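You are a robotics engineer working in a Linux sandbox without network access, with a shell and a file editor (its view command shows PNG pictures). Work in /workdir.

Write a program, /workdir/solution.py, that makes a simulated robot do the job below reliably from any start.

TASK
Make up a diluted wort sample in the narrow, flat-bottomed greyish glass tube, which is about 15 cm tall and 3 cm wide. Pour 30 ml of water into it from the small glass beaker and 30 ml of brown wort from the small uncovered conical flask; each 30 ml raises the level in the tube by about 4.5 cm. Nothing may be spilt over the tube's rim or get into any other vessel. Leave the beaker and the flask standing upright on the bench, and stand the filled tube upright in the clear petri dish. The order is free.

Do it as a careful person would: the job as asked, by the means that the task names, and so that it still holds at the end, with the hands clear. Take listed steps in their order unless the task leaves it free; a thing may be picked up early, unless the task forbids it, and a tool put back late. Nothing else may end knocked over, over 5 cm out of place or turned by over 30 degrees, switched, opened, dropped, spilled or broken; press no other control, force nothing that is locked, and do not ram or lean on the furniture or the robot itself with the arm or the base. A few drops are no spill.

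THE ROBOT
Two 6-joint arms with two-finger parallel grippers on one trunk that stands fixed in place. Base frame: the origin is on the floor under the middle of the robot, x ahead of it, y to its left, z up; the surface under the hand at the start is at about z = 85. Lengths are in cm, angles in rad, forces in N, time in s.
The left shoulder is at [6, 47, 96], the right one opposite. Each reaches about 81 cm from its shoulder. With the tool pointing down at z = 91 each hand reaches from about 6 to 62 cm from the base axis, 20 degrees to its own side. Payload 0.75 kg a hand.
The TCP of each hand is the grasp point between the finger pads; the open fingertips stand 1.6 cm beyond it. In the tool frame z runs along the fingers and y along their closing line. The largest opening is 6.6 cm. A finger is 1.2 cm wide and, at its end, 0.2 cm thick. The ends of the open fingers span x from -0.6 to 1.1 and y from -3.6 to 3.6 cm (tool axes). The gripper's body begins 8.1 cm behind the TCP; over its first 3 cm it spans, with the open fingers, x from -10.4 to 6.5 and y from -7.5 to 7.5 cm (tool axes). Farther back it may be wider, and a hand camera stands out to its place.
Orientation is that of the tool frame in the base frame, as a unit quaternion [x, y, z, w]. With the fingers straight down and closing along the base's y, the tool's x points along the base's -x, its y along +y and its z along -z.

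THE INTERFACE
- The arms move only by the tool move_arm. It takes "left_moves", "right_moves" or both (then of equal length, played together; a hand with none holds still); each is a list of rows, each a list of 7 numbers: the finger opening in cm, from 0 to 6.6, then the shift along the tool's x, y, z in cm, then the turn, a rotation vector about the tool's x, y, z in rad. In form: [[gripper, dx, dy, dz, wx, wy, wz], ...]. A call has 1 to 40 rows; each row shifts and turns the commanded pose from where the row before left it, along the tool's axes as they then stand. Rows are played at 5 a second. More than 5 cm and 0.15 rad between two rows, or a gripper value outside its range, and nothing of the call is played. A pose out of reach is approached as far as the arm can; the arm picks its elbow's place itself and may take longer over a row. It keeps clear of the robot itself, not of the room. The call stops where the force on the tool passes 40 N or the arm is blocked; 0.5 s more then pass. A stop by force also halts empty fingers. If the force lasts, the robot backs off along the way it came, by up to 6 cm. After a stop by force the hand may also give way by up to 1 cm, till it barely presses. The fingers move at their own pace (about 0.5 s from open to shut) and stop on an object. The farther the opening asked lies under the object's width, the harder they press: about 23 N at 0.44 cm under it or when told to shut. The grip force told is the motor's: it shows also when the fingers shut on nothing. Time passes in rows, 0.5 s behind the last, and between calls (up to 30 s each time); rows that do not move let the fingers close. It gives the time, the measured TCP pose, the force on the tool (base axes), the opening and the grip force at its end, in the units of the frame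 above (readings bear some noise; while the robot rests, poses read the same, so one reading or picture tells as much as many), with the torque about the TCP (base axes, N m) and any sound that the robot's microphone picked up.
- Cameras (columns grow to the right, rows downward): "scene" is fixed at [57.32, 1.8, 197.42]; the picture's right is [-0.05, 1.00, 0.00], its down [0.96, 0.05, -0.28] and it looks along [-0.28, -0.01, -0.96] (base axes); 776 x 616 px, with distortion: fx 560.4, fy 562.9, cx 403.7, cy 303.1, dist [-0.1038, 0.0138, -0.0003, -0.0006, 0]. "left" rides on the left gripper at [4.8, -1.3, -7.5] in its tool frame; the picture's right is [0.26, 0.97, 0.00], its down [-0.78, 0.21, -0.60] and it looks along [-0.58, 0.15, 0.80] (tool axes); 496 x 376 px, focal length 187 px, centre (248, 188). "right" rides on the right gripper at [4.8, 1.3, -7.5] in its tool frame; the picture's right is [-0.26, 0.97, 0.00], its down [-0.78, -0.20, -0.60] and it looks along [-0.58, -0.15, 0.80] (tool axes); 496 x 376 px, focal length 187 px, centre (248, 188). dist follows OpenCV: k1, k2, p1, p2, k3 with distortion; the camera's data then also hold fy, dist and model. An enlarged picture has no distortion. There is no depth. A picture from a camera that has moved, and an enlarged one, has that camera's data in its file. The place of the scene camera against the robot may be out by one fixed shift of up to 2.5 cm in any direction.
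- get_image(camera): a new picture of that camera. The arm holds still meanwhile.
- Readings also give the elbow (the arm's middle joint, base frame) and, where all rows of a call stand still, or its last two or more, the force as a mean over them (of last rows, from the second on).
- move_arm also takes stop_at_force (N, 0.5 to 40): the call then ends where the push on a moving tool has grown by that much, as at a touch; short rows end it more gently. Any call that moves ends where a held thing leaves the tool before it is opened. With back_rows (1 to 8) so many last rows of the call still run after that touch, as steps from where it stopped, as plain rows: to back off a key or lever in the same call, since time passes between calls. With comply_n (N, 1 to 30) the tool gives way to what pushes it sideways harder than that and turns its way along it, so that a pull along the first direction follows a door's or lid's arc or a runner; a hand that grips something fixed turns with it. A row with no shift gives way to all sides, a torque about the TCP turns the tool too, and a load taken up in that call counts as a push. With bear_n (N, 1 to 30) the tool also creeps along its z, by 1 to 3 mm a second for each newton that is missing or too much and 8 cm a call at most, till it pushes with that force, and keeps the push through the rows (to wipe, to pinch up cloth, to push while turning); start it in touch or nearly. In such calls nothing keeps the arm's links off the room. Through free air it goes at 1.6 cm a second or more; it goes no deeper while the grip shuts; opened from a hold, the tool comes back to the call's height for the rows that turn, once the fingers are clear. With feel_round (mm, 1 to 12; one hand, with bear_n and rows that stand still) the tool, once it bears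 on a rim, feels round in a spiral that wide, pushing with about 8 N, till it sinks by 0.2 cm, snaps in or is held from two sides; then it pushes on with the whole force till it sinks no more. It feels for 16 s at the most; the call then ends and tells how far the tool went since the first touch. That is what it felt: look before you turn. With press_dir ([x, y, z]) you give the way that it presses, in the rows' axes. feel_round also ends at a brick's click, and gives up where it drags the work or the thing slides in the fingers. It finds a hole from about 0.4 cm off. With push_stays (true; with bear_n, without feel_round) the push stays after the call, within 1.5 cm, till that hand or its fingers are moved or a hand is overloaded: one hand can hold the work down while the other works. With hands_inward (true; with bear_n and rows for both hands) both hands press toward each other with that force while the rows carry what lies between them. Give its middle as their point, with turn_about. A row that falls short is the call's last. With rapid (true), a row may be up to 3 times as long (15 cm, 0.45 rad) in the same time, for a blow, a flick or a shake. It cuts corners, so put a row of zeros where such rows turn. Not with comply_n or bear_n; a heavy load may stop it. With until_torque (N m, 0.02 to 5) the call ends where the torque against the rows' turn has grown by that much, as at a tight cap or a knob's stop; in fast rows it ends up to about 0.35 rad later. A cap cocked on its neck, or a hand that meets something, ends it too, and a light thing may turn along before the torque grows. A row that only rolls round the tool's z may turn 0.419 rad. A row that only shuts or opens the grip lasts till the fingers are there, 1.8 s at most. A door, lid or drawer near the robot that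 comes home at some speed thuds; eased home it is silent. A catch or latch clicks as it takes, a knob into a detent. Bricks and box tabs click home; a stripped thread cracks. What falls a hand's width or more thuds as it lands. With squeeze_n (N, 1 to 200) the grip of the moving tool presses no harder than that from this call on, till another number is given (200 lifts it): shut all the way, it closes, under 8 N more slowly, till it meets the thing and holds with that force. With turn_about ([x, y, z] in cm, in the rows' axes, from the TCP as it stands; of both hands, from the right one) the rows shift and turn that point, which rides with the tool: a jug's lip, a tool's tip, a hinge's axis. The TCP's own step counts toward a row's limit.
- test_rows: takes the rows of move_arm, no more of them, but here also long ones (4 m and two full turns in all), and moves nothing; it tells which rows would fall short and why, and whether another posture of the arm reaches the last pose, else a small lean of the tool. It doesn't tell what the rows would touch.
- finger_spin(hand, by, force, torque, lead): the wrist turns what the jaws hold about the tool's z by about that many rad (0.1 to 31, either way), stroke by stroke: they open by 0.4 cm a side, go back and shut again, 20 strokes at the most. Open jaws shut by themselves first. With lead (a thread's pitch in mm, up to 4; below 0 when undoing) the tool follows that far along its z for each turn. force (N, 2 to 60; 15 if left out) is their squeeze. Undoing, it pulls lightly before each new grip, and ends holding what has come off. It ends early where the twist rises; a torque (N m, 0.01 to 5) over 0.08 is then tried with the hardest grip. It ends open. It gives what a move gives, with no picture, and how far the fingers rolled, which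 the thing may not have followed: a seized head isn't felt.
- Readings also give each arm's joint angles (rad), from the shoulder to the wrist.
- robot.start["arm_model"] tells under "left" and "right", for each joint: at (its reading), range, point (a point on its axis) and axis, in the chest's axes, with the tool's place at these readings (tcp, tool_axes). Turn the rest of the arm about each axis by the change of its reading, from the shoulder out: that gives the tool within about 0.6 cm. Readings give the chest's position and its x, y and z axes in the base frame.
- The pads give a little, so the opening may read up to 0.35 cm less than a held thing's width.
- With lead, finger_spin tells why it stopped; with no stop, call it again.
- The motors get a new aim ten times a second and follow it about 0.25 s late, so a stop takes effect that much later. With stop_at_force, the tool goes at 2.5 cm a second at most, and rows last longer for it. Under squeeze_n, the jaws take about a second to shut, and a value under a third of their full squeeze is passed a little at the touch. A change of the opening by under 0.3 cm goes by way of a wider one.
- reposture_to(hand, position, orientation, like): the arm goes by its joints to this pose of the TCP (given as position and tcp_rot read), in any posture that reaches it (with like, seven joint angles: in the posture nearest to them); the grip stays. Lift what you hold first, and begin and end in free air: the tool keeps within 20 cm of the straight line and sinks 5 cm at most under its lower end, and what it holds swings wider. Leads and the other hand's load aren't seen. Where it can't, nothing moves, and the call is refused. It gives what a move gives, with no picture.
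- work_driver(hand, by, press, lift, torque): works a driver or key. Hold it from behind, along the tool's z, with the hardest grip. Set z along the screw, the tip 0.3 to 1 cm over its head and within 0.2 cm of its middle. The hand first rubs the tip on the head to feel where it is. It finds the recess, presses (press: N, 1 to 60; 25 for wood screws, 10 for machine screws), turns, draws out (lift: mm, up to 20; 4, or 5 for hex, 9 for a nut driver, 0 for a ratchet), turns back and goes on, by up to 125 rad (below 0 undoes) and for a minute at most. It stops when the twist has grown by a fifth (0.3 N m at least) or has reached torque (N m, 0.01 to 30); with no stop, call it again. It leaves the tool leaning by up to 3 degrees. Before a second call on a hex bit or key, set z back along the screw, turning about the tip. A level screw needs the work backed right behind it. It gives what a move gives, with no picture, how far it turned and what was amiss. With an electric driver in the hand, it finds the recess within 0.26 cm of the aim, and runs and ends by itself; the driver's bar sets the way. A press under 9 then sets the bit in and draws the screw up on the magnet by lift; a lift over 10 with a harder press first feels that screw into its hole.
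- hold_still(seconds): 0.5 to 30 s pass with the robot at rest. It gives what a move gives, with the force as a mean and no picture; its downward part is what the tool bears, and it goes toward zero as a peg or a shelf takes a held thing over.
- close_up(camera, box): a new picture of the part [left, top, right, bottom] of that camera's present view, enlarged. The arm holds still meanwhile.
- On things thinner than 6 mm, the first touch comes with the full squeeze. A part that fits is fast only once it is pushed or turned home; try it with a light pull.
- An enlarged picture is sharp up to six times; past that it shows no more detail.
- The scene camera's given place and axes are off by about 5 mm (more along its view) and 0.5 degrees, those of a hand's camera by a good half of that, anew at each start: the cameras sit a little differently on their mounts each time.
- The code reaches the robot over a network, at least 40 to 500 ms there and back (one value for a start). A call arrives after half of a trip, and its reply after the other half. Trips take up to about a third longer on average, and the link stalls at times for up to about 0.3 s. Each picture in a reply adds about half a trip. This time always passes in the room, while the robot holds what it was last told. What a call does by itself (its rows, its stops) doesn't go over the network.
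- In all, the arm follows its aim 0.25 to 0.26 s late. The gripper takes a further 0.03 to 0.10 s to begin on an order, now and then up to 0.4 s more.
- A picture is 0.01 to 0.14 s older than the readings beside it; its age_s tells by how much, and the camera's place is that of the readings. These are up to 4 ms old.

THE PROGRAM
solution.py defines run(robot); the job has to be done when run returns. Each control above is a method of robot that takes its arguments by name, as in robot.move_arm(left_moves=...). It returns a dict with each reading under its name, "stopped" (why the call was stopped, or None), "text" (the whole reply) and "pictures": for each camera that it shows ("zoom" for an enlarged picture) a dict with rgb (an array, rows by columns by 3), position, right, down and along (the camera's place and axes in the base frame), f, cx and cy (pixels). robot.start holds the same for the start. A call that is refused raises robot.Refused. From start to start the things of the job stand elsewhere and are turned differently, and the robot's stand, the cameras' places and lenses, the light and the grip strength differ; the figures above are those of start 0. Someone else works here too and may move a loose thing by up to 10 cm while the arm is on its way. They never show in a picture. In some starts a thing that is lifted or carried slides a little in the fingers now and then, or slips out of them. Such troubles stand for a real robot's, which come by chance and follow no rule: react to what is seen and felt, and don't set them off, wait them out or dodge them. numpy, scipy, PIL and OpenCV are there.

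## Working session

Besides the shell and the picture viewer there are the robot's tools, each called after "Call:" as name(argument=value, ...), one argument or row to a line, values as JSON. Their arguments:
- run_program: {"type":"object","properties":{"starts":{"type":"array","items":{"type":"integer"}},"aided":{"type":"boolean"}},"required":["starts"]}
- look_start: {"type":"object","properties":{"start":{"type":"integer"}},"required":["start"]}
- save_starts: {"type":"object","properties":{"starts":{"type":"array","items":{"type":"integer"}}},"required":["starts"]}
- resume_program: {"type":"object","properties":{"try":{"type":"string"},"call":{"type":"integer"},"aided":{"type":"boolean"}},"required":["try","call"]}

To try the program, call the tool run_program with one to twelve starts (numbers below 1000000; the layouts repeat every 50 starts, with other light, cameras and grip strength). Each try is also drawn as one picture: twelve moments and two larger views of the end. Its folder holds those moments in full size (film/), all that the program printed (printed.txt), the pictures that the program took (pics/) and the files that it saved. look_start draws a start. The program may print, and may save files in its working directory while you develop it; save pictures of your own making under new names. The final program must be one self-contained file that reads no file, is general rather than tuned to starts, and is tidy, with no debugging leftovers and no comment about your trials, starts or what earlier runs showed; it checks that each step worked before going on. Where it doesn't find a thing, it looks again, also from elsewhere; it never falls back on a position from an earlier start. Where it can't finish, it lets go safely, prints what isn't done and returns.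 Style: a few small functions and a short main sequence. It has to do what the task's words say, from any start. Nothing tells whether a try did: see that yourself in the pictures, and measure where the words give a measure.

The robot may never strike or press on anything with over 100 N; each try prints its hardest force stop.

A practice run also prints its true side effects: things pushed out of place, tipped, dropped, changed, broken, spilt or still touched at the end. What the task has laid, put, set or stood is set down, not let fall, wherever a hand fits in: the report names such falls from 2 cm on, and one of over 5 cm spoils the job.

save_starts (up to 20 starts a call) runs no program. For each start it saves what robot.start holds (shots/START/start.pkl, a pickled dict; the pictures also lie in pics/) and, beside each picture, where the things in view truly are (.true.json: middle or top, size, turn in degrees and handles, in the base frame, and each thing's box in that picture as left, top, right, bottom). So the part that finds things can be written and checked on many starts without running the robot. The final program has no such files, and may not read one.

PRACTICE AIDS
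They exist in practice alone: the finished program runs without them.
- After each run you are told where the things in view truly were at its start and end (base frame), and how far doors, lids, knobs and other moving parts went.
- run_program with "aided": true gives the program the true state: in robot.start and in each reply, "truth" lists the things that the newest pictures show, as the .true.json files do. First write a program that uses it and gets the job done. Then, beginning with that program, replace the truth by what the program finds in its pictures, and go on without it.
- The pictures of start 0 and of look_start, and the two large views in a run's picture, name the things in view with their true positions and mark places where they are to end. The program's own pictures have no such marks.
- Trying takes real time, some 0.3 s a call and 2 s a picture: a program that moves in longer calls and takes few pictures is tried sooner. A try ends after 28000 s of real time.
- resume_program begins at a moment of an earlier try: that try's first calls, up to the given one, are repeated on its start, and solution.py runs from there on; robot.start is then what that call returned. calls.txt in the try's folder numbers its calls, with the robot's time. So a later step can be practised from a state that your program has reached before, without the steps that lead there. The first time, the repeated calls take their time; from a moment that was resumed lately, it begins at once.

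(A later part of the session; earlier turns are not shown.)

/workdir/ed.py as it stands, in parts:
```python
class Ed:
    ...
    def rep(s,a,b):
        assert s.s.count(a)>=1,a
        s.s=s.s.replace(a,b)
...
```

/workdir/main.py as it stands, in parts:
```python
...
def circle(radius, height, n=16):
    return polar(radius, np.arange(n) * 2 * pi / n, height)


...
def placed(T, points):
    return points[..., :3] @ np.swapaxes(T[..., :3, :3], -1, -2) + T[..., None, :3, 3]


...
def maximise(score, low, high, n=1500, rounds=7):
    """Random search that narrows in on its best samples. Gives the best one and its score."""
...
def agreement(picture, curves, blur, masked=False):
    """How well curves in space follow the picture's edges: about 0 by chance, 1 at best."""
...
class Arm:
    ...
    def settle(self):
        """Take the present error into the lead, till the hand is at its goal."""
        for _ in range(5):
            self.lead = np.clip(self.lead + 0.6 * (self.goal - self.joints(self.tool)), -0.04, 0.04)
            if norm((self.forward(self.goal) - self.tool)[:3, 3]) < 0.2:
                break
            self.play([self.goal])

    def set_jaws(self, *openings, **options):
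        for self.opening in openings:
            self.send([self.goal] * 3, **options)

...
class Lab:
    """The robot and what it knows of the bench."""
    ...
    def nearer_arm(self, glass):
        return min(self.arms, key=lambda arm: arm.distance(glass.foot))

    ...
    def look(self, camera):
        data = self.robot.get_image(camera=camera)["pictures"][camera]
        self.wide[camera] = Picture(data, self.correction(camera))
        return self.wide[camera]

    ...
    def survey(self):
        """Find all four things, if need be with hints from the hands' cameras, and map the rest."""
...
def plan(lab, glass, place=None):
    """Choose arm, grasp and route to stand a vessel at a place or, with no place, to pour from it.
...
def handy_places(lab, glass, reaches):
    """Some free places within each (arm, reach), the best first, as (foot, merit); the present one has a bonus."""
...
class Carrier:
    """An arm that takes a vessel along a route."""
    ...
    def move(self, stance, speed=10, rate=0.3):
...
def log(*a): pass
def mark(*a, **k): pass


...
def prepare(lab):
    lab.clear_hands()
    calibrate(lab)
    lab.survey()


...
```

```bash
cd /workdir && sed -n 830,1200p main.py
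```

```text
    x, _ = maximise(merit, (-2, 18, 26, 0.8), (2, 28, 34, 1.15))
    log("watch", x, round(_, 2), margins(x[None])[:, 0])
    return build(x), margins(x[None]).min()


def plan_pour(lab, glass):
    hand = plan(lab, glass)
    hand.watch_from, margin = watching_pose(lab, hand)
    hand.margin = min(hand.margin, margin)
    return hand


def handy_places(lab, glass, reaches):
    """Some free places within each (arm, reach), the best first, as (foot, merit); the present one has a bonus."""
    feet = np.r_[[glass.foot], vec(*np.mgrid[28:55:0.5, -30:30:0.5], BENCH).reshape(-1, 3)]
    margins = [(lab.wide["scene"].read(lab.room, feet) - glass.radius - 1) / 3,
               (lab.clearance(feet[:, None], glass.radius, [glass]) - 2) / 6,
               (norm(feet - lab.dish.foot, axis=1) - glass.radius - 5.5) / 3]
    margins += [1 + (reach - arm.distance(feet)) / 8 for arm, reach in reaches]
    merits = np.minimum(np.min(margins, 0), 1) + 0.1 * np.minimum(margins, 2).mean(0)
    merits[0] += 0.25
    for _ in range(6):
        foot = feet[merits.argmax()]
        yield foot, merits.max()
        merits[norm(feet - foot, axis=1) < 5] = -np.inf


def pouring_place(lab):
    """A place for the tube that is handy for both arms and leaves a free way for both pours and on to the dish."""
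    reaches = [(arm, 74) for arm in lab.arms]
    reaches += [(lab.nearer_arm(glass), glass.reach) for glass in (lab.flask, lab.beaker)]
    jobs = ((-3, plan_pour, lab.flask), (-0.5, plan_pour, lab.beaker), (-3, plan, lab.tube, lab.dish.foot))
    present, best, best_merit = lab.tube.foot, None, -np.inf
    for lab.tube.foot, merit in list(handy_places(lab, lab.tube, reaches)):
        for worst, planner, *arguments in jobs:
            if merit > best_merit:
                merit += np.clip(1.5 * (planner(lab, *arguments).margin - 0.7), worst, 0)
                log("station", arguments[0].name, lab.tube.foot, round(merit, 2))
        if merit > best_merit:
            best, best_merit = lab.tube.foot, merit
    lab.tube.foot = present
    return best


# ---------------------------------------------------------------- handling

class Carrier:
    """An arm that takes a vessel along a route."""

    def __init__(self, lab, arm, glass, grasp, route, margin):
        self.lab, self.arm, self.glass, self.grasp, self.route, self.margin = lab, arm, glass, grasp, route, margin
        self.stance, self.passed, self.holding = route[1], 1, False
        self.watch_from = None          # for a pour, the pose of the other hand

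    @property
    def body(self):
        return self.arm.tool @ inv(self.grasp) @ body_pose(self.glass)

    def move(self, stance, speed=10, rate=0.3):
        change = stance - self.stance
        seconds = max(norm(change[:3]) / speed, norm(change[3:]) / rate)
        way, self.stance = blend(self.stance, stance, int(5 * seconds) + 2), stance
        try:
            self.arm.play(self.arm.joints(lip_pose(way) @ self.grasp))
        except Mishap:
            lip = self.arm.tool @ inv(self.grasp)
            self.stance = way[norm(lip_pose(way) - lip, axis=(1, 2)).argmin()]
            raise
        finally:
            lost = self.holding and self.arm.width < 0.12
            self.holding &= not lost
        if lost:
            raise Mishap(f"the {self.glass.name} slipped from the fingers")

    def go(self, index):
        """Along the route, forward or back, to the stance of that index."""
        while self.passed != index:
            following = self.passed + np.sign(index - self.passed)
            self.move(self.route[following])
            self.passed = following

    def hover(self, stance, height):
        self.move(stance + (0, 0, height, 0, 0))
        self.arm.settle()

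    def tip(self, tilt, rate=0.3):
        """Tilt the vessel about its lip over the tube."""
        self.move(np.r_[self.route[-1, :4], tilt], 3, rate)

    def tip_back(self):
        self.move(self.stance + (0, 0, 0.5, 0, -0.12))
        self.move(self.route[3])
        self.arm.rest()

    def adopt(self, body):
        """Note how the vessel is seen to sit in the fingers, and move the hand to make up for it."""
        mark("held", self)
        self.grasp = body_pose(self.glass) @ inv(body) @ self.arm.tool
        self.move(self.stance)
        mark("measured", self)

    def take(self):
        arm, glass = self.arm, self.glass
        if self.margin < -0.6:
            raise Mishap(f"there is no free way to handle the {glass.name}")
        arm.swing(lip_pose(self.stance) @ self.grasp)
        self.lab.carrier = self
        self.hover(self.route[0], 5)
        mark("hover", self)
        self.lab.check_place(glass, arm)
        self.move(self.route[0], 4)
        arm.settle()
        mark("before grip", self)
        arm.set_jaws(0, squeeze_n=6)
        arm.set_jaws(0, squeeze_n=200)
        mark("gripped", self)
        if not glass.grip_width[0] < arm.width < glass.grip_width[1]:
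            raise Mishap(f"the grip on the {glass.name} missed")
        self.holding = True
        self.move(self.route[1], 7)
        mark("lifted", self)

    def straighten(self):
        """Hold the tube upright again if it has swung in the fingers."""
        for _ in range(3):
            self.lab.look(self.arm.name)
            seen = fit_swung(self.lab.zoom(self.arm.name, self.arm.tool[:3, 3] - 3 * UP, 5), self.glass, self.body)
            mark("lean", self)
            if norm((seen - self.body)[:3, 2]) < 0.09:
                break
            self.adopt(seen)

    def set_down(self, stance):
        """Lower the vessel till the hand is felt to be held up, and let go."""
        if self.glass is self.lab.tube:
            self.straighten()
        self.hover(stance, 4.5)
        mark("held", self)
        for height in np.linspace(3.1, -2.9, 11):
            before = self.arm.tool[2, 3]
            self.move(stance + (0, 0, height, 0, 0), 2)
            if self.lab.state[self.arm.name + "_contact_force"][2] > 7 + 15 * (before - self.arm.tool[2, 3]):
                break
        mark("down %.1f" % height, self)
        self.holding = False
        self.arm.rest()
        self.arm.set_jaws(self.arm.width + 0.6, self.arm.width + 1.5, 6.6)
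        mark("released", self)

    def finish(self):
        """Stand the vessel back where it was taken, if it is still held, and lift the hand off it."""
        if self.holding:
            self.move(self.route[self.passed])
            self.arm.rest()
            self.lab.other(self.arm).park()
            self.go(1)
            self.set_down(self.route[0])
        self.arm.set_jaws(6.6)
        self.move(self.route[self.passed])
        self.lab.carrier = None


class Gauge:
    """The free hand's camera, set to watch the tube from the side."""

    def __init__(self, lab, pourer):
        self.lab, self.arm = lab, lab.other(pourer.arm)
        self.find_level = self.wort_level if pourer.glass is lab.flask else self.surface_level
        self.shift, self.dry, self.zero = np.zeros(3), None, 0

    def view(self, point):
        picture = self.lab.zoom(self.arm.name, point, 10)
        picture.eye += self.shift
        return picture

    def take_post(self, post):
        tube = self.lab.tube
        self.arm.swing(post)
        self.arm.rest()
        self.lab.look(self.arm.name)
        seen, score = fit_standing(self.view(tube.foot + 8 * UP), tube, tube.foot, 2.3, 0.8)
        if score < 0.26:
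            raise Mishap("the tube is not seen where it was")
        self.shift = tube.foot - seen

    def walls(self):
        """Lightness and warmth of colour of the tube's far and near wall, a row for each height of SCALE."""
        foot = self.lab.tube.foot
        picture = self.view(foot + 8 * UP)
        away = np.arctan2(*(foot - picture.eye)[1::-1]) + np.linspace(-0.9, 0.9, 41)
        colour = np.log(cv2.GaussianBlur(picture.rgb.astype(np.float32), (0, 0), 1.5) + 10)
        colour = vec(colour.mean(2), colour[..., 0] - colour[..., 2])
        return [picture.read(colour, foot + polar(radius, away, SCALE[:, None])) for radius in (1.45, -1.45)]

    def wort_level(self):
        """On the far wall, the top of what has turned brown, dark or glinting; drops cover too little to count."""
        light, warm = np.moveaxis(self.walls()[0] - self.dry, -1, 0)
        above = SCALE > min(self.lab.level + 5, 12.5)
        light, warm = light - np.percentile(light[above], 55), warm - np.percentile(warm[above], 35)
        wet = ((warm > 0.028) | (light > 0.1) | (light < -0.2)).astype(np.uint8)
        cover = cv2.morphologyEx(wet, cv2.MORPH_CLOSE, np.ones((5, 1))).mean(1)
        return max(SCALE[np.cumsum(cover - 0.75).argmax()] + 0.1, TUBE_FLOOR)

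    def surface_level(self):
        """The height at which both walls show the edge of a surface, brown or not; NaN if there is none."""
        below_less_above = np.outer(np.repeat([1, -1], 6), np.ones(7)) / 42
        far, near = (cv2.filter2D(wall, -1, below_less_above) / (0.08, 0.04) for wall in self.walls())
        edges = np.tanh([norm(far, axis=2), abs(near[..., 0]) + near[..., 1]])
        scores = np.percentile(edges, 30, axis=2).prod(0) * (abs(SCALE - self.lab.level - 2) < 3) * (SCALE < 12)
        log("surface", scores.max().round(2))
        return SCALE[scores.argmax()] if scores.max() > 0.13 else np.nan

    def tare(self):
        """Note how the dry wall looks, and how the known level reads from here."""
        far, top = self.walls()[0], min(self.lab.level, 11) + 1.3
        self.dry = np.where(SCALE[:, None, None] > top, far, np.median(far[abs(SCALE - top - 0.6) < 0.6], 0))
        level = self.read_at_rest()
        self.zero = np.clip(level - self.lab.level, -0.6, 0.6)
        self.lab.level = level - self.zero

    def read(self):
        level = self.find_level() - self.zero
        mark("level %.2f" % (level + self.zero), self.lab.carrier, seen=self.lab.tube.foot - self.shift)
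        return level

    def read_at_rest(self):
        """The level, once two readings agree."""
        level = np.nan
        for _ in range(8):
            self.lab.wait(2)
            last, level = level, self.read()
            if abs(level - last) < 0.15:
                return level
        raise Mishap("the level in the tube cannot be read")


# ---------------------------------------------------------------- the job

def stand(lab, glass, place, base=None):
    """Stand a vessel at a place, on the bench or on a base."""
    if norm(place - glass.foot) > 2.5:
        hand = plan(lab, glass, place)
        hand.take()
        hand.go(2)
        if base:
            lab.check_place(base, hand.arm)
        hand.set_down(hand.route[3])
        glass.foot = place
        lab.survey()
    if norm((base.foot if base else place) - glass.foot) > 2.5:
        raise Mishap(f"the {glass.name} does not stand where it was put")


def fetch(lab, glass, arms):
    """Bring a vessel to a free place within easy reach of one of the arms."""
    places = [next(handy_places(lab, glass, [(arm, glass.reach - 5)])) for arm in arms]
    stand(lab, glass, max(places, key=lambda place: place[1])[0])


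def arrange(lab):
    """Stand vessels and tube so that both arms can work at the tube."""
    for glass in (lab.flask, lab.beaker):
        nearest = lab.nearer_arm(glass).distance(glass.foot)
        if nearest > glass.reach:
            fetch(lab, glass, [arm for arm in lab.arms if arm.distance(glass.foot) <= max(nearest, glass.reach + 10)])
    stand(lab, lab.tube, pouring_place(lab))


def trickle(hand, gauge, target):
    """Tilt on while watching the level, no farther than the missing liquid calls for."""
    lab, gain, times, tilts = hand.lab, hand.glass.gain, [], []
    enough = max(target - AFTERFLOW, lab.level + 0.15)
    while hand.stance[4] < hand.route[-1, 4]:
        lab.level = max(lab.level, gauge.read())
        if lab.level > enough:
            break
        times.append(lab.state["clock"])
        tilts.append(np.arccos(hand.body[2, 2]))
        under_way = gain * max(tilts[-1] - np.interp(times[-1] - FLOW_LAG, times, tilts), 0)
        hand.tip(hand.stance[4] + np.clip(target - lab.level - under_way, 0.05, 0.6) / gain)


def dose(hand, gauge, target):
    """Tilt on by what brings most of the missing liquid, and let it run out."""
    rise = 0.6 * (target - gauge.lab.level) + 0.8
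    hand.tip(min(hand.stance[4] + rise / hand.glass.gain, hand.route[-1, 4]), 0.012)
    hand.lab.wait(FLOW_LAG - 1)


def pour(lab, glass, let_flow):
    """Pour from a vessel, in as many goes as it takes to raise the level in the tube by one portion."""
    target = lab.targets.setdefault(glass, lab.level + PORTION)
    if lab.level > target - SHORTFALL:
        return
    hand = plan_pour(lab, glass)
    if hand.margin < (0.1 if glass.spout is None else 0.35):
        fetch(lab, glass, [hand.arm])
        hand = plan_pour(lab, glass)
    gauge = Gauge(lab, hand)
    hand.take()
    hand.go(2)
    hand.arm.rest()
    gauge.take_post(hand.watch_from)
    hand.go(3)
    hand.arm.settle()
    hand.arm.rest()
    gauge.tare()
    middle = hand.stance[:3] - polar(5, hand.stance[3])
    hand.adopt(fit_held([gauge.view(middle), lab.zoom("scene", middle, 10)], glass, hand.body))
    tilt = glass.onset - 0.1
    for _ in range(8):
        if lab.level > target - SHORTFALL:
            return lab.survey()
        hand.tip(tilt)
        hand.arm.settle()
        let_flow(hand, gauge, target)
        tilt = hand.stance[4] - 0.4 / glass.gain
        hand.tip_back()
        lab.level = gauge.read_at_rest()
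        mark("final level %.2f" % (lab.level + gauge.zero), hand, seen=lab.tube.foot - gauge.shift)
    raise Mishap(f"too little has come from the {glass.name}")


def serve(lab):
    stand(lab, lab.tube, lab.dish.foot + 0.4 * UP, lab.dish)


def log(*a): pass
def mark(*a, **k): pass


def attempt(lab, step, *arguments):
    """Try a step till it has worked, with a fresh look at the bench after each mishap."""
    for tries in range(7):
        try:
            if tries:
                lab.survey()
            step(lab, *arguments)
            return True
        except (Mishap, lab.robot.Refused) as why:
            print("Mishap:", why)
            log("MISHAP", why)
    return False


def prepare(lab):
    lab.clear_hands()
    calibrate(lab)
    lab.survey()


def run(robot):
    lab = Lab(robot)
    steps = {"finding the glassware": (prepare,),
             "making room to pour": (arrange,),
             "pouring the wort": (pour, lab.flask, trickle),
             "pouring the water": (pour, lab.beaker, dose),
             "standing the tube in the dish": (serve,)}
    for done, step in enumerate(steps.values()):
        if not attempt(lab, *step):
            attempt(lab, Lab.clear_hands)
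            print("Not done:", ", ".join(list(steps)[done:]))
            return
    print(f"Done: the tube stands in the dish, filled to {lab.level:.1f} cm.")
```

```bash
cd /workdir && cat harness.py && cat rec.py && cat dev_solution.py && cat solution.py && cat ed.py && cat mk.py && cat k13.py && ls runs | tail -30
```

```text
import sys; sys.path.insert(0,'/workdir')
import numpy as np, traceback, importlib, shutil, time, os, pickle, glob
import main, rec
importlib.reload(rec); importlib.reload(main)
def run(robot,job=None,cached=False):
    shutil.copy('/workdir/main.py','main_used.py')
    r=rec.Rec(robot); f=open('log.txt','w'); t0=time.process_time()
    def log(*a):
        print(f'#{r.n} t={r.last["clock"]:.0f}',*a,file=f,flush=True)
    r.log=log
    def mark(tag,c=None,**kw):
        s=''
        if c is not None:
            g=c.glass; body=c.arm.tool@np.linalg.inv(c.grasp)@main.body_pose(g)
            mid=main.placed(body,np.array([[0,0,g.height/2]]))[0]; tilt=np.degrees(np.arccos(np.clip(body[2,2],-1,1)))
            t=r.truth.get(g.name)
            s=f'{g.name} w={c.arm.width:.2f} tilt {tilt:.1f}'
            if t: s+=f' true {t["tilt"]} true-believed {np.array(t["centre"])-mid}'
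            s+=f' lag {c.arm.tool[:3,3]-c.arm.forward(c.arm.goal)[:3,3]}'
            kw.update(believed=body,tool=c.arm.tool,glass=g.name,tube=c.lab.tube.foot,arm=c.arm.name)
        log('MARK',tag,s); r.note('mark',mark=tag,**kw)
    main.log=log; main.mark=mark
    move=main.Carrier.move
    def cmove(self,*a,**k):
        move(self,*a,**k)
        if self.holding: mark('~',self)
    main.Carrier.move=cmove
    init=main.Picture.__init__
    def pinit(self,*a,**k):
        init(self,*a,**k); r.note('picture',eye=self.eye.copy(),axes=self.axes.copy())
    main.Picture.__init__=pinit
    cal=main.calibrate; cf=(['-']+sorted(glob.glob('/workdir/runs/*_start'+os.getcwd().split('start')[-1]+'/calib.pkl')))[-1]
    def calibrate(lab):
        if cached and os.path.exists(cf):
            lab.scene_correction,lab.arms[0].offsets,lab.arms[1].offsets=pickle.load(open(cf,'rb'))
        else:
            cal(lab); pickle.dump((lab.scene_correction,lab.arms[0].offsets,lab.arms[1].offsets),open('calib.pkl','wb'))
    main.calibrate=calibrate
    try: (job or main.run)(r)
    except Exception as x: print('EXC',repr(x)); log(traceback.format_exc())
    log('END cpu',round(time.process_time()-t0),{k:(v['centre'],v['tilt']) for k,v in r.truth.items()})
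"""Development only: records every call of a try, and loads the record again."""
import time, pickle, numpy as np, cv2, glob, os
np.set_printoptions(precision=2,suppress=True,linewidth=190)
NAMES={'tube':'comparison tube','beaker':'small beaker','flask':'small wort flask','dish':'petri dish'}
class Rec:
    def __init__(s,robot):
        s.r=robot; s.start=robot.start; s.Refused=robot.Refused; s.n=0; s.tag=''; s.log=print; s.truth={}; s.f=open('rec.pkl','wb'); s.see(robot.start); s.last=robot.start
    def see(s,r):
        for t in r.get('truth') or []:
            for k,v in NAMES.items():
                if t['name']==v:
                    o=s.truth.get(k)
                    if o and np.linalg.norm(np.subtract(o['centre'],t['centre']))>0.6 and min(x.get(a+'_grip_width',9) for x in (r,s.last) for a in('left','right'))>6: s.log('MOVED',k,o['centre'],t['centre'],t['tilt'],r.get('left_position'),r.get('right_position'))
                    s.truth[k]=t
    def note(s,kind,**kw):
        pickle.dump(dict(n=s.n,call=kind,tag=s.tag,truth=dict(s.truth),**kw),s.f); s.f.flush()
    def __getattr__(s,name):
        def call(**kw):
            s.n+=1
            t0=time.time(); r=getattr(s.r,name)(**kw); wall=time.time()-t0; s.see(r)
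            if 'left_position' in r: s.last=r
            for k,p in (r.get('pictures') or {}).items(): p['id']=f'{s.n:03d}_{k}'
            pics={k:{a:b for a,b in p.items() if a!='rgb'} for k,p in (r.get('pictures') or {}).items()}
            ex=[l for l in r['text'].split('\n') if not l.startswith(('left_','right_','chest','clock','stops so far')) and 'joints allow' not in l]
            if (ex or r['stopped']) and not pics: s.log(f'{name} TEXT',ex,r['stopped'])
            s.note(name,wall=wall,kw=kw,pics=pics,read={k:v for k,v in s.last.items() if k not in('pictures','truth','arm_model')})
            return r
        return call
def load(d):
    out=[]
    with open(d+'/rec.pkl','rb') as f:
        while True:
            try: out.append(pickle.load(f))
            except EOFError: break
    files=iter(sorted((f for f in glob.glob(d+'/pics/*.png') if '/000_' not in f),key=lambda f:int(os.path.basename(f).split('_')[0])))
    for e in out:
        e['dir']=d
        if e.get('pics'): e['file']=next(files)
    return out
def pic(e):
    p=dict(list(e['pics'].values())[0]); p['rgb']=cv2.imread(e['file'])[...,::-1].copy(); return p
def sheet(ims,cols,w,out='m.png'):
    ims=[cv2.resize(i,(w,int(i.shape[0]*w/i.shape[1])),interpolation=cv2.INTER_AREA if w<i.shape[1] else cv2.INTER_CUBIC) for i in ims]
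    h=max(i.shape[0] for i in ims); ims=[np.pad(i,((0,h-i.shape[0]),(0,0),(0,0))) for i in ims]
    while len(ims)%cols: ims.append(ims[0]*0)
    cv2.imwrite(out,np.vstack([np.hstack(ims[i:i+cols]) for i in range(0,len(ims),cols)]))
def pictures(E):
    """call number -> main.Picture as the program had it"""
    import main as M
    out={}
    for a,b in zip(E,E[1:]):
        if a.get('pics') and b['call']=='picture':
            def make(a=a,b=b):
                p=M.Picture(pic(a),np.eye(4)); p.eye=b['eye'].copy(); p.axes=b['axes']; p.camera=a['kw']['camera']; p.truth=a['truth']; p.read_=a['read']; return p
            out[a['n']]=make
    return out
def draw(p,sets,k=2):
    im=cv2.resize(p.rgb[...,::-1],None,fx=k,fy=k,interpolation=cv2.INTER_CUBIC)
    for curves,col in sets:
        for c in curves:
            for z in p.pixels(c).ravel():
                if abs(z)<5000: cv2.circle(im,(int(z.real*k),int(z.imag*k)),1,col,-1)
    return im
import sys; sys.path.insert(0,'/workdir')
import harness
def run(robot): harness.run(robot,None,True)
import sys; sys.path.insert(0,'/workdir')
import rec, numpy as np
def run(robot):
    C={e['n']:e for e in rec.load('/workdir/runs/038_start3080') if 'kw' in e}
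    robot.get_image(camera='left')
    r=robot.move_arm(**C[207]['kw'])
    p=robot.get_image(camera='left'); print(r['left_grip_width'],[t for t in p['truth'] if t['name']=='small beaker'])
class Ed:
    def __init__(s,f='main.py'): s.f=f; s.s=open(f).read()
    def rep(s,a,b):
        assert s.s.count(a)>=1,a
        s.s=s.s.replace(a,b)
    def between(s,a,b,new):
        i=s.s.index(a); j=s.s.index(b,i) if b else len(s.s); s.s=s.s[:i]+new+s.s[j:]
    def __enter__(s): return s
    def __exit__(s,t,*a):
        if t is None: open(s.f,'w').write(s.s)
"""main.py -> solution.py without the development hooks"""
import re
s=open('main.py').read()
s=s.replace('def log(*a): pass\ndef mark(*a, **k): pass\n\n\n','')
s=''.join(l for l in s.splitlines(True) if not re.match(r'\s+(log|mark)\(',l))
s=s.replace('''    foot, score = maximise(lambda feet: standing_match(picture, glass, feet, 2.0, masked=True),
                           near - reach, near + reach, int(2000 * width))
    return foot, score
''','''    return maximise(lambda feet: standing_match(picture, glass, feet, 2.0, masked=True),
                    near - reach, near + reach, int(2000 * width))
''')
s=s.replace('''        level = self.find_level() - self.zero
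        return level
''','''        return self.find_level() - self.zero
''')
assert 'truth' not in s and not re.search(r'(?<![.\w])(log|mark)\(',s)
compile(s,'solution.py','exec'); open('solution.py','w').write(s)
print(len(s.splitlines()),'lines, longest',max(map(len,s.splitlines())))
import sys,rec,glob,numpy as np, collections
rows=[]
for d in sorted(glob.glob('runs/02[2358]*')+glob.glob('runs/03*')):
    try: E=rec.load(d)
    except Exception: continue
    for i,m in enumerate(E):
        if m['call']=='mark' and m['mark']=='gripped':
            g=m['glass']; a=m['arm']
            l=next((e for e in E[i:i+5] if e['call']=='mark' and e['mark']=='lifted'),None)
            if l is None: continue
            mv=[e for e in E[:i] if e['call']=='move_arm'][-2:]+[next(e for e in E[i:] if e['call']=='move_arm')]
            off=[np.array(x['truth'][g]['centre'])-x['tool'][:3,3] for x in (m,l)]
            rows.append((g,d[5:],[e['read'][a+'_grip_width'] for e in mv],[e['read'][a+'_gripper_force'] for e in mv],m['truth'][g]['tilt'],l['truth'][g]['tilt'],round(float((off[1]-off[0])[2]),1),round(float(-m['tool'][2,2]),2),len(mv[2]['kw'][a+'_moves'])))
for g in ('beaker','flask','tube'):
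    R=[r for r in rows if r[0]==g]; dw=np.array([r[2][2]-r[2][1] for r in R]); print(g,len(R),'dw',np.percentile(dw,[0,2,10,50,90,100]),'w',np.percentile([r[2][2] for r in R],[0,2,10,50,90,100]))
    for r in R:
        if r[5]-r[4]>3 or r[6]<-.5 or (g=='beaker' and abs(r[2][2]-r[2][1])>0.08): print('  ',*r[1:])
034_start1314
034_start1374
034_start1426
034_start1478
035_start1106
035_start1159
035_start1374
035_start1426
036_start1054
037_start2002
037_start2055
037_start2115
037_start2167
037_start2218
037_start2270
037_start2321
037_start2372
037_start2423
037_start2475
038_start3029
038_start3080
038_start3131
038_start3182
038_start3233
038_start3284
038_start3335
038_start3387
038_start3438
038_start3489
039_start3080
```

```bash
cd /workdir && cat lg.sh st.sh lv.sh; bash st.sh 038; bash lv.sh 038; python3 aim.py 038
```

```text
#!/bin/bash
grep -v -e tips -e ' fit ' -e 'MARK ~' runs/$1/log.txt | sed 's/MARK //; s/true-believed//; s/array//g; s/  */ /g' | cut -c1-170
#!/bin/bash
for d in runs/$1*; do echo "== $d $(grep calib $d/log.txt | awk '{print $NF}') tips $(grep -c tips $d/log.txt)"; grep -E "SKEW|swung|MISHAP|INCH|MOVED|MARK (lean|down).* tube " $d/log.txt | sed -E 's/.*SKEW (-?[0-9]+).*/SKEW \1/; s/.*swung \[.*\] \[ *([-0-9.]+) .*\] (.*)/fit \1 (\2)/; s/.*MARK lean.* true ([0-9]+) .*/true \1;/; s/.*MARK down ([-0-9.]+).* true ([0-9]+) .*/down \1 true \2 |/' | cut -c1-90 | tr '\n' ' '; echo; done
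#!/bin/bash
for d in runs/$1*; do echo "== $d"; grep -E "level|MOVED|MISHAP" $d/log.txt | awk '{ if ($4=="level") { if ($5!=p || on) {printf "%s@%s ", $5, $9; if (p!="" && $5!=p) on=1}; p=$5 } else if ($4=="final") {printf "FINAL %s\n", $6; on=0; p=""} else print substr($0,1,150) }' | head -8 | cut -c1-420; done
== runs/038_start3029 0.098 tips 18
fit -1.63 (0) true 2; down -1.1 true 1 | fit -0.89 (0) true 1; down -1.7 true 1 | 
== runs/038_start3080 0.095 tips 24
#208 t=500 MISHAP stopped in row 13 (left hand): the held thing left the tool; the command #210 t=501 MOVED beaker [56.7, 0.0, 88.7] [56.7, -1.2, 88.7] 88 [40.82, 5.24, 99.34] [14.9 #243 t=583 MISHAP not seen standing on the bench: beaker #276 t=657 MISHAP not seen standing on the bench: beaker #308 t=729 MISHAP not seen standing on the bench: beaker #339 t=800 MISHAP not seen standing on the bench: beaker #371 t=872 MISHAP not seen standing on the bench: beaker #403 t=946 MISHAP not seen standing on the bench: beaker 
== runs/038_start3131 0.087 tips 19
fit -0.88 (0) true 1; down -1.7 true 1 | fit 3.3 (0) true 1; down -1.7 true 1 | 
== runs/038_start3182 0.102 tips 19
fit -1.61 (0) true 2; down -1.1 true 2 | #99 t=279 MISHAP stopped in row 12 (left hand): the held thing left the tool; the commande fit -2.6 (0) true 2; down -1.7 true 2 | 
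== runs/038_start3233 0.087 tips 17
fit -3.69 (0) true 2; down -1.1 true 1 | #308 t=592 MISHAP the dish is not seen where it was fit 2.77 (0) true 2; down -1.1 true 1 | fit 3.07 (0) true 2; down -2.3 true 2 | 
== runs/038_start3284 0.083 tips 21
fit 2.29 (0) true 1; down -1.1 true 1 | #98 t=275 MISHAP there is no free way to handle the flask #103 t=275 MISHAP there is no free way to handle the flask #108 t=275 MISHAP there is no free way to handle the flask #329 t=615 MISHAP the dish is not seen where it was fit -0.29 (0) true 0; down -0.5 true 0 | fit 0.65 (0) true 1; down -1.7 true 0 | 
== runs/038_start3335 0.101 tips 21
fit -1.89 (0) true 1; down -1.1 true 1 | fit -0.9 (0) true 0; down -1.1 true 0 | 
== runs/038_start3387 0.083 tips 18
fit 0.07 (0) true 2; down -1.1 true 0 | fit 0.3 (0) true 0; down -0.5 true 0 | 
== runs/038_start3438 0.084 tips 18
fit 0.05 (0) true 1; down -1.1 true 1 | #94 t=271 MISHAP stopped in row 10 (left hand): the held thing left the tool; the commande fit -1.44 (0) true 1; down -2.3 true 1 | 
== runs/038_start3489 0.086 tips 22
fit 1.18 (0) true 2; down -1.1 true 1 | #283 t=658 INCH [ 1.07  1.01  0.44 -0.32  1.65 -1.87] fit -1.61 (0) true 1; down -2.3 true 1 | 
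== runs/038_start3029
0.30@70.2 0.60@83.2 0.95@83.4 0.95@84.4 2.45@84.7 3.05@84.9 3.55@85.3 4.15@85.4 4.50@70.2 4.50@70.1 FINAL 4.50
4.35@55.4 6.40@55.5 6.40@55.4 FINAL 6.40
8.35@55.9 FINAL 8.35
8.90@55.5 8.85@55.5 FINAL 8.85
== runs/038_start3080
0.30@70.5 0.80@82.2 0.95@82.5 1.70@82.9 2.30@83.5 2.75@83.7 3.50@84.1 4.00@84.8 4.65@84.9 4.60@70.8 4.65@70.8 FINAL 4.65
#208 t=500 MISHAP stopped in row 13 (left hand): the held thing left the tool; the commanded pose is now the measured one
#210 t=501 MOVED beaker [56.7, 0.0, 88.7] [56.7, -1.2, 88.7] 88 [40.82, 5.24, 99.34] [14.91, -25.05, 117.64]
#243 t=583 MISHAP not seen standing on the bench: beaker
#276 t=657 MISHAP not seen standing on the bench: beaker
#308 t=729 MISHAP not seen standing on the bench: beaker
#339 t=800 MISHAP not seen standing on the bench: beaker
#371 t=872 MISHAP not seen standing on the bench: beaker
== runs/038_start3131
0.30@71.0 0.90@83.1 1.25@83.7 2.20@84.2 2.50@84.7 3.40@84.9 3.75@84.9 4.25@85.3 4.45@70.9 4.50@71.0 FINAL 4.50
4.75@55.7 6.55@56.1 6.55@56.2 FINAL 6.55
8.45@56.4 8.50@56.4 FINAL 8.50
9.35@56.3 9.30@56.3 FINAL 9.30
== runs/038_start3182
#99 t=279 MISHAP stopped in row 12 (left hand): the held thing left the tool; the commanded pose is now the measured one
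0.30@71.1 1.20@83.6 1.45@84.2 2.05@84.7 3.10@85.3 3.60@85.3 4.05@85.4 4.45@85.2 4.70@71.1 4.70@71.1 FINAL 4.70
4.70@55.6 6.45@55.6 6.45@55.6 FINAL 6.45
8.40@55.3 FINAL 8.40
9.40@55.3 FINAL 9.40
== runs/038_start3233
0.30@71.2 0.85@84.8 1.75@85.3 2.45@85.9 3.25@85.9 3.90@86.5 4.55@86.5 4.95@71.6 4.95@71.6 FINAL 4.95
4.80@55.9 6.15@55.7 6.05@55.7 FINAL 6.05
8.85@56.2 FINAL 8.85
9.60@56.1 9.65@56.1 FINAL 9.65
#308 t=592 MISHAP the dish is not seen where it was
== runs/038_start3284
#98 t=275 MISHAP there is no free way to handle the flask
#103 t=275 MISHAP there is no free way to handle the flask
#108 t=275 MISHAP there is no free way to handle the flask
0.30@71.2 1.05@83.7 1.60@84.2 2.25@84.5 2.70@85.1 3.35@85.3 3.85@85.4 4.40@85.4 4.65@70.9 4.65@70.9 FINAL 4.65
4.15@55.9 5.30@55.8 5.30@55.8 FINAL 5.30
7.95@55.8 8.05@55.8 FINAL 8.05
8.90@56.1 FINAL 8.90
#329 t=615 MISHAP the dish is not seen where it was
== runs/038_start3335
0.30@71.0 1.35@83.6 2.45@83.8 3.10@84.0 3.35@84.4 3.95@85.0 4.50@85.1 4.95@70.9 4.95@70.9 FINAL 4.95
4.75@55.7 6.55@55.7 6.60@55.7 FINAL 6.60
8.70@56.0 FINAL 8.70
9.05@55.7 FINAL 9.05
== runs/038_start3387
0.30@70.5 1.05@83.2 1.45@83.4 2.00@83.5 2.20@84.0 2.85@84.7 3.40@84.9 3.80@84.9 4.20@84.9 4.45@70.5 4.45@70.8 FINAL 4.45
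4.50@84.4 1.10@85.0 4.20@85.2 4.60@85.2 9.90@85.3 5.25@70.7 5.25@70.6 FINAL 5.25
4.95@55.9 4.90@55.9 9.70@56.0 7.25@56.0 7.20@56.0 FINAL 7.20
9.70@56.1 9.20@56.1 9.20@56.1 FINAL 9.20
== runs/038_start3438
#94 t=271 MISHAP stopped in row 10 (left hand): the held thing left the tool; the commanded pose is now the measured one
0.30@71.3 1.05@84.1 1.70@84.8 2.50@84.9 3.00@85.3 3.55@86.0 4.40@86.2 4.85@71.2 4.85@71.1 FINAL 4.85
4.70@55.8 6.95@56.0 6.95@56.0 FINAL 6.95
8.45@56.2 FINAL 8.45
9.20@55.6 FINAL 9.20
== runs/038_start3489
0.30@71.3 1.05@83.4 1.55@83.4 2.00@84.1 2.45@84.4 3.45@85.0 3.95@85.2 4.10@85.2 4.35@85.5 4.70@70.9 4.70@70.9 FINAL 4.70
4.35@55.9 7.05@55.5 7.05@55.5 FINAL 7.05
8.45@55.6 FINAL 8.45
9.05@56.0 9.10@56.0 FINAL 9.10
038_3029 | [-.51 .33 1.8 ] bel [-.24 .11 1.77] az 1.6 | [-.59 .15 1. ] bel [-.44 -.02 .83] az 2.0
038_3080 | [-.59 -.15 1.64] bel [-.42 .07 1.7 ] az .4
038_3131 | [-.6 -.05 1.82] bel [-.38 .01 1.92] az .8 | [-.48 .1  1.23] bel [-.51 .1  1.21] az -1.0
038_3182 | [-.36 -.03 1.55] bel [-.46 .01 1.46] az 1.0 | [-.4  .07 .96] bel [-.48 -.02 .99] az -1.3
038_3233 | [-.62 .06 1.78] bel [-.26 .16 1.84] az -.2 | [-.46 -.05 .99] bel [-.48 .03 .9 ] az -1.1
038_3284 | [-.26 .12 1.65] bel [-.35 -.  1.58] az -.1 | [-.41 .11 .8 ] bel [-.46 .02 1.05] az .4
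038_3335 | [-.58 -.04 1.62] bel [-.55 -.03 1.59] az .8 | [-.56 .03 1.25] bel [-.51 -.06 1.18] az -1.1
038_3387 | [-.61 .11 1.41] bel [-.44 -.03 1.51] az -.8 | [-.44 -.05 .89] bel [-.53 -.11 .87] az 1.1
038_3438 | [-.42 .08 1.78] bel [-.38 .05 1.82] az 1.0 | [-.59 .39 1.04] bel [-.55 .06 1.07] az -1.4
038_3489 | [-.6  .33 2.02] bel [-.42 .27 1.99] az 1.0 | [-.71 .16 1.15] bel [-.54 .05 1.03] az -1.4
flask [-0.51  0.08  1.71 -0.39  0.06  1.72] [0.12 0.15 0.16 0.09 0.09 0.17]
beaker [-0.52  0.1   1.03 -0.5   0.01  1.02] [0.1  0.13 0.14 0.03 0.06 0.13]
```

```bash
cd /workdir && python3 k13.py; ls runs/*/calib.pkl | wc -l; ls runs/*/calib.pkl | sed 's/.*start//; s/.calib.pkl//' | tr '\n' ' '; cat skew_solution.py
```

```text
beaker 102 dw [-0.16 -0.1  -0.06  0.    0.    0.01] w [0.23 0.3  0.33 0.42 0.6  0.71]
   022_start56 [5.07, 0.68, 0.58] [0.1, 26.8, 27.0] 1 4 -0.2 0.86 5
   023_start37 [3.04, 0.71, 0.55] [0.2, 21.2, 21.0] 1 7 -0.1 0.85 14
   025_start425 [5.12, 0.71, 0.61] [0.5, 33.0, 33.3] 1 2 -0.0 0.84 14
   028_start789 [0.51, 0.42, 0.36] [8.5, 33.1, 32.8] 2 6 -0.2 0.93 5
   033_start808 [5.02, 0.43, 0.4] [0.1, 32.3, 33.0] 1 9 -2.7 0.92 13
   034_start1210 [4.78, 0.54, 0.46] [0.1, 23.6, 23.3] 1 3 -0.1 0.89 5
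   038_start3080 [5.11, 0.39, 0.23] [0.1, 20.6, 21.2] 1 23 -3.5 0.99 5
flask 75 dw [-0.11 -0.04 -0.03  0.    0.    0.  ] w [3.2  3.2  3.24 3.31 3.43 3.5 ]
tube 170 dw [-0.31 -0.13 -0.01  0.    0.    0.02] w [2.54 2.74 2.85 2.92 3.05 3.13]
   022_start5 [5.0, 2.73, 2.65] [0.0, 29.7, 29.7] 1 1 -2.1 0.17 14
   023_start21 [5.11, 3.08, 2.92] [0.1, 28.6, 27.6] 1 2 -3.1 0.68 14
   025_start37 [5.1, 2.9, 2.89] [0.0, 21.0, 20.9] 1 0 -1.1 0.66 11
   028_start372 [3.89, 2.88, 2.88] [0.1, 28.1, 27.7] 0 1 -1.5 0.52 11
   028_start686 [5.11, 2.85, 2.54] [0.0, 32.9, 32.7] 1 12 -2.7 0.49 11
   028_start789 [5.1, 2.88, 2.85] [0.1, 33.3, 32.4] 1 1 -2.7 0.52 14
   034_start1374 [4.99, 3.01, 2.86] [0.0, 33.3, 33.0] 0 3 -2.0 0.74 8
   037_start2218 [4.52, 3.0, 2.89] [0.0, 23.1, 23.1] 0 2 -3.6 0.67 12
72
28 24 4 7 1 10 13 14 17 2 30 32 5 8 56 59 21 23 34 37 111 162 215 268 320 372 425 529 581 633 686 738 789 477 686 803 808 813 819 851 857 866 1000 1054 1106 1159 1210 1262 1314 1374 1426 1478 2002 2055 2115 2167 2218 2270 2321 2372 2423 2475 3029 3080 3131 3182 3233 3284 3335 3387 3438 3489 import sys; sys.path.insert(0,'/workdir')
import importlib, harness, numpy as np, os
importlib.reload(harness)
def job(r):
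    import main as M
    take=M.Carrier.take; g=np.random.default_rng(int(os.getcwd().split('start')[-1]))
    def skew(self):
        if self.glass.name!='tube': return take(self)
        nominal=self.grasp; pitch=-np.arcsin(nominal[2,2])
        d=g.uniform(.15,.26)*(1 if pitch<0.4 else g.choice([-1,1])); dz=g.uniform(0,2.3)
        odd=M.pose((0,0,dz))@nominal@M.pose(b=d)
        if self.arm.ease(M.lip_pose(self.route[:2])@odd).min()>0.5: self.grasp=odd; M.log('SKEW',np.degrees(d),dz)
        take(self); self.grasp=nominal; self.move(self.stance)
    M.Carrier.take=skew
    M.run(r)
def run(robot): harness.run(robot,job)
```

```bash
cd /workdir && python3 - <<'E'
from ed import Ed
with Ed() as e:
    e.rep('''    def take(self):
''','''    def rim_match(self, near, reach):
        """The shift, within reach of near, at which the rim best fits what the hand's own camera sees, and how well."""
        picture, body, rim = self.lab.look(self.arm.name), self.body, circle(*self.glass.rings[-1], 90)
        return maximise(lambda shifts: agreement(picture, [placed(body, rim + shifts[:, None])], 1.0, masked=True),
                        near - reach, near + reach, 6000)

    def take(self):
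''')
    e.rep('''        self.holding = True
        self.move(self.route[1], 7)
        mark("lifted", self)
''','''        seat, match = self.rim_match(np.zeros(3), 1.2)
        self.holding = True
        self.move(self.route[1], 7)
        mark("lifted", self)
        log("seat", seat, round(match, 2), self.rim_match(seat, 0.5))
''')
E
cat > slide_solution.py <<'E'
import sys; sys.path.insert(0,'/workdir')
import importlib, harness, numpy as np, os
importlib.reload(harness)
def job(r):
    import main as M
    lab=M.Lab(r); M.prepare(lab)
    match=M.Carrier.rim_match; dz=[0]
    def slid(self,near,reach):
        out=match(self,near,reach)
        if dz[0]:
            self.arm.set_jaws(2.5); self.move(self.route[0]+(0,0,dz[0],0,0),4); self.arm.settle()
            self.arm.set_jaws(0,squeeze_n=6); self.arm.set_jaws(0,squeeze_n=200); M.log('SLID',dz[0]); dz[0]=0
        return out
    M.Carrier.rim_match=slid
    def one(lab,g,d):
        arm=lab.nearer_arm(g)
        place=[p for p,_ in M.handy_places(lab,g,[(arm,(g.reach or 60)-5)])][1]
        h=M.plan(lab,g,place); dz[0]=d; h.take(); lab.survey()
    for g,d in ((lab.beaker,0),(lab.beaker,1.2),(lab.beaker,2.3),(lab.flask,0),(lab.tube,0),(lab.tube,2.5)):
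        try: one(lab,g,d)
        except M.Mishap as x: M.log('MISHAP',x); lab.survey()
def run(robot): harness.run(robot,job,True)
E
cp slide_solution.py solution.py
```

```text
(no output)
```

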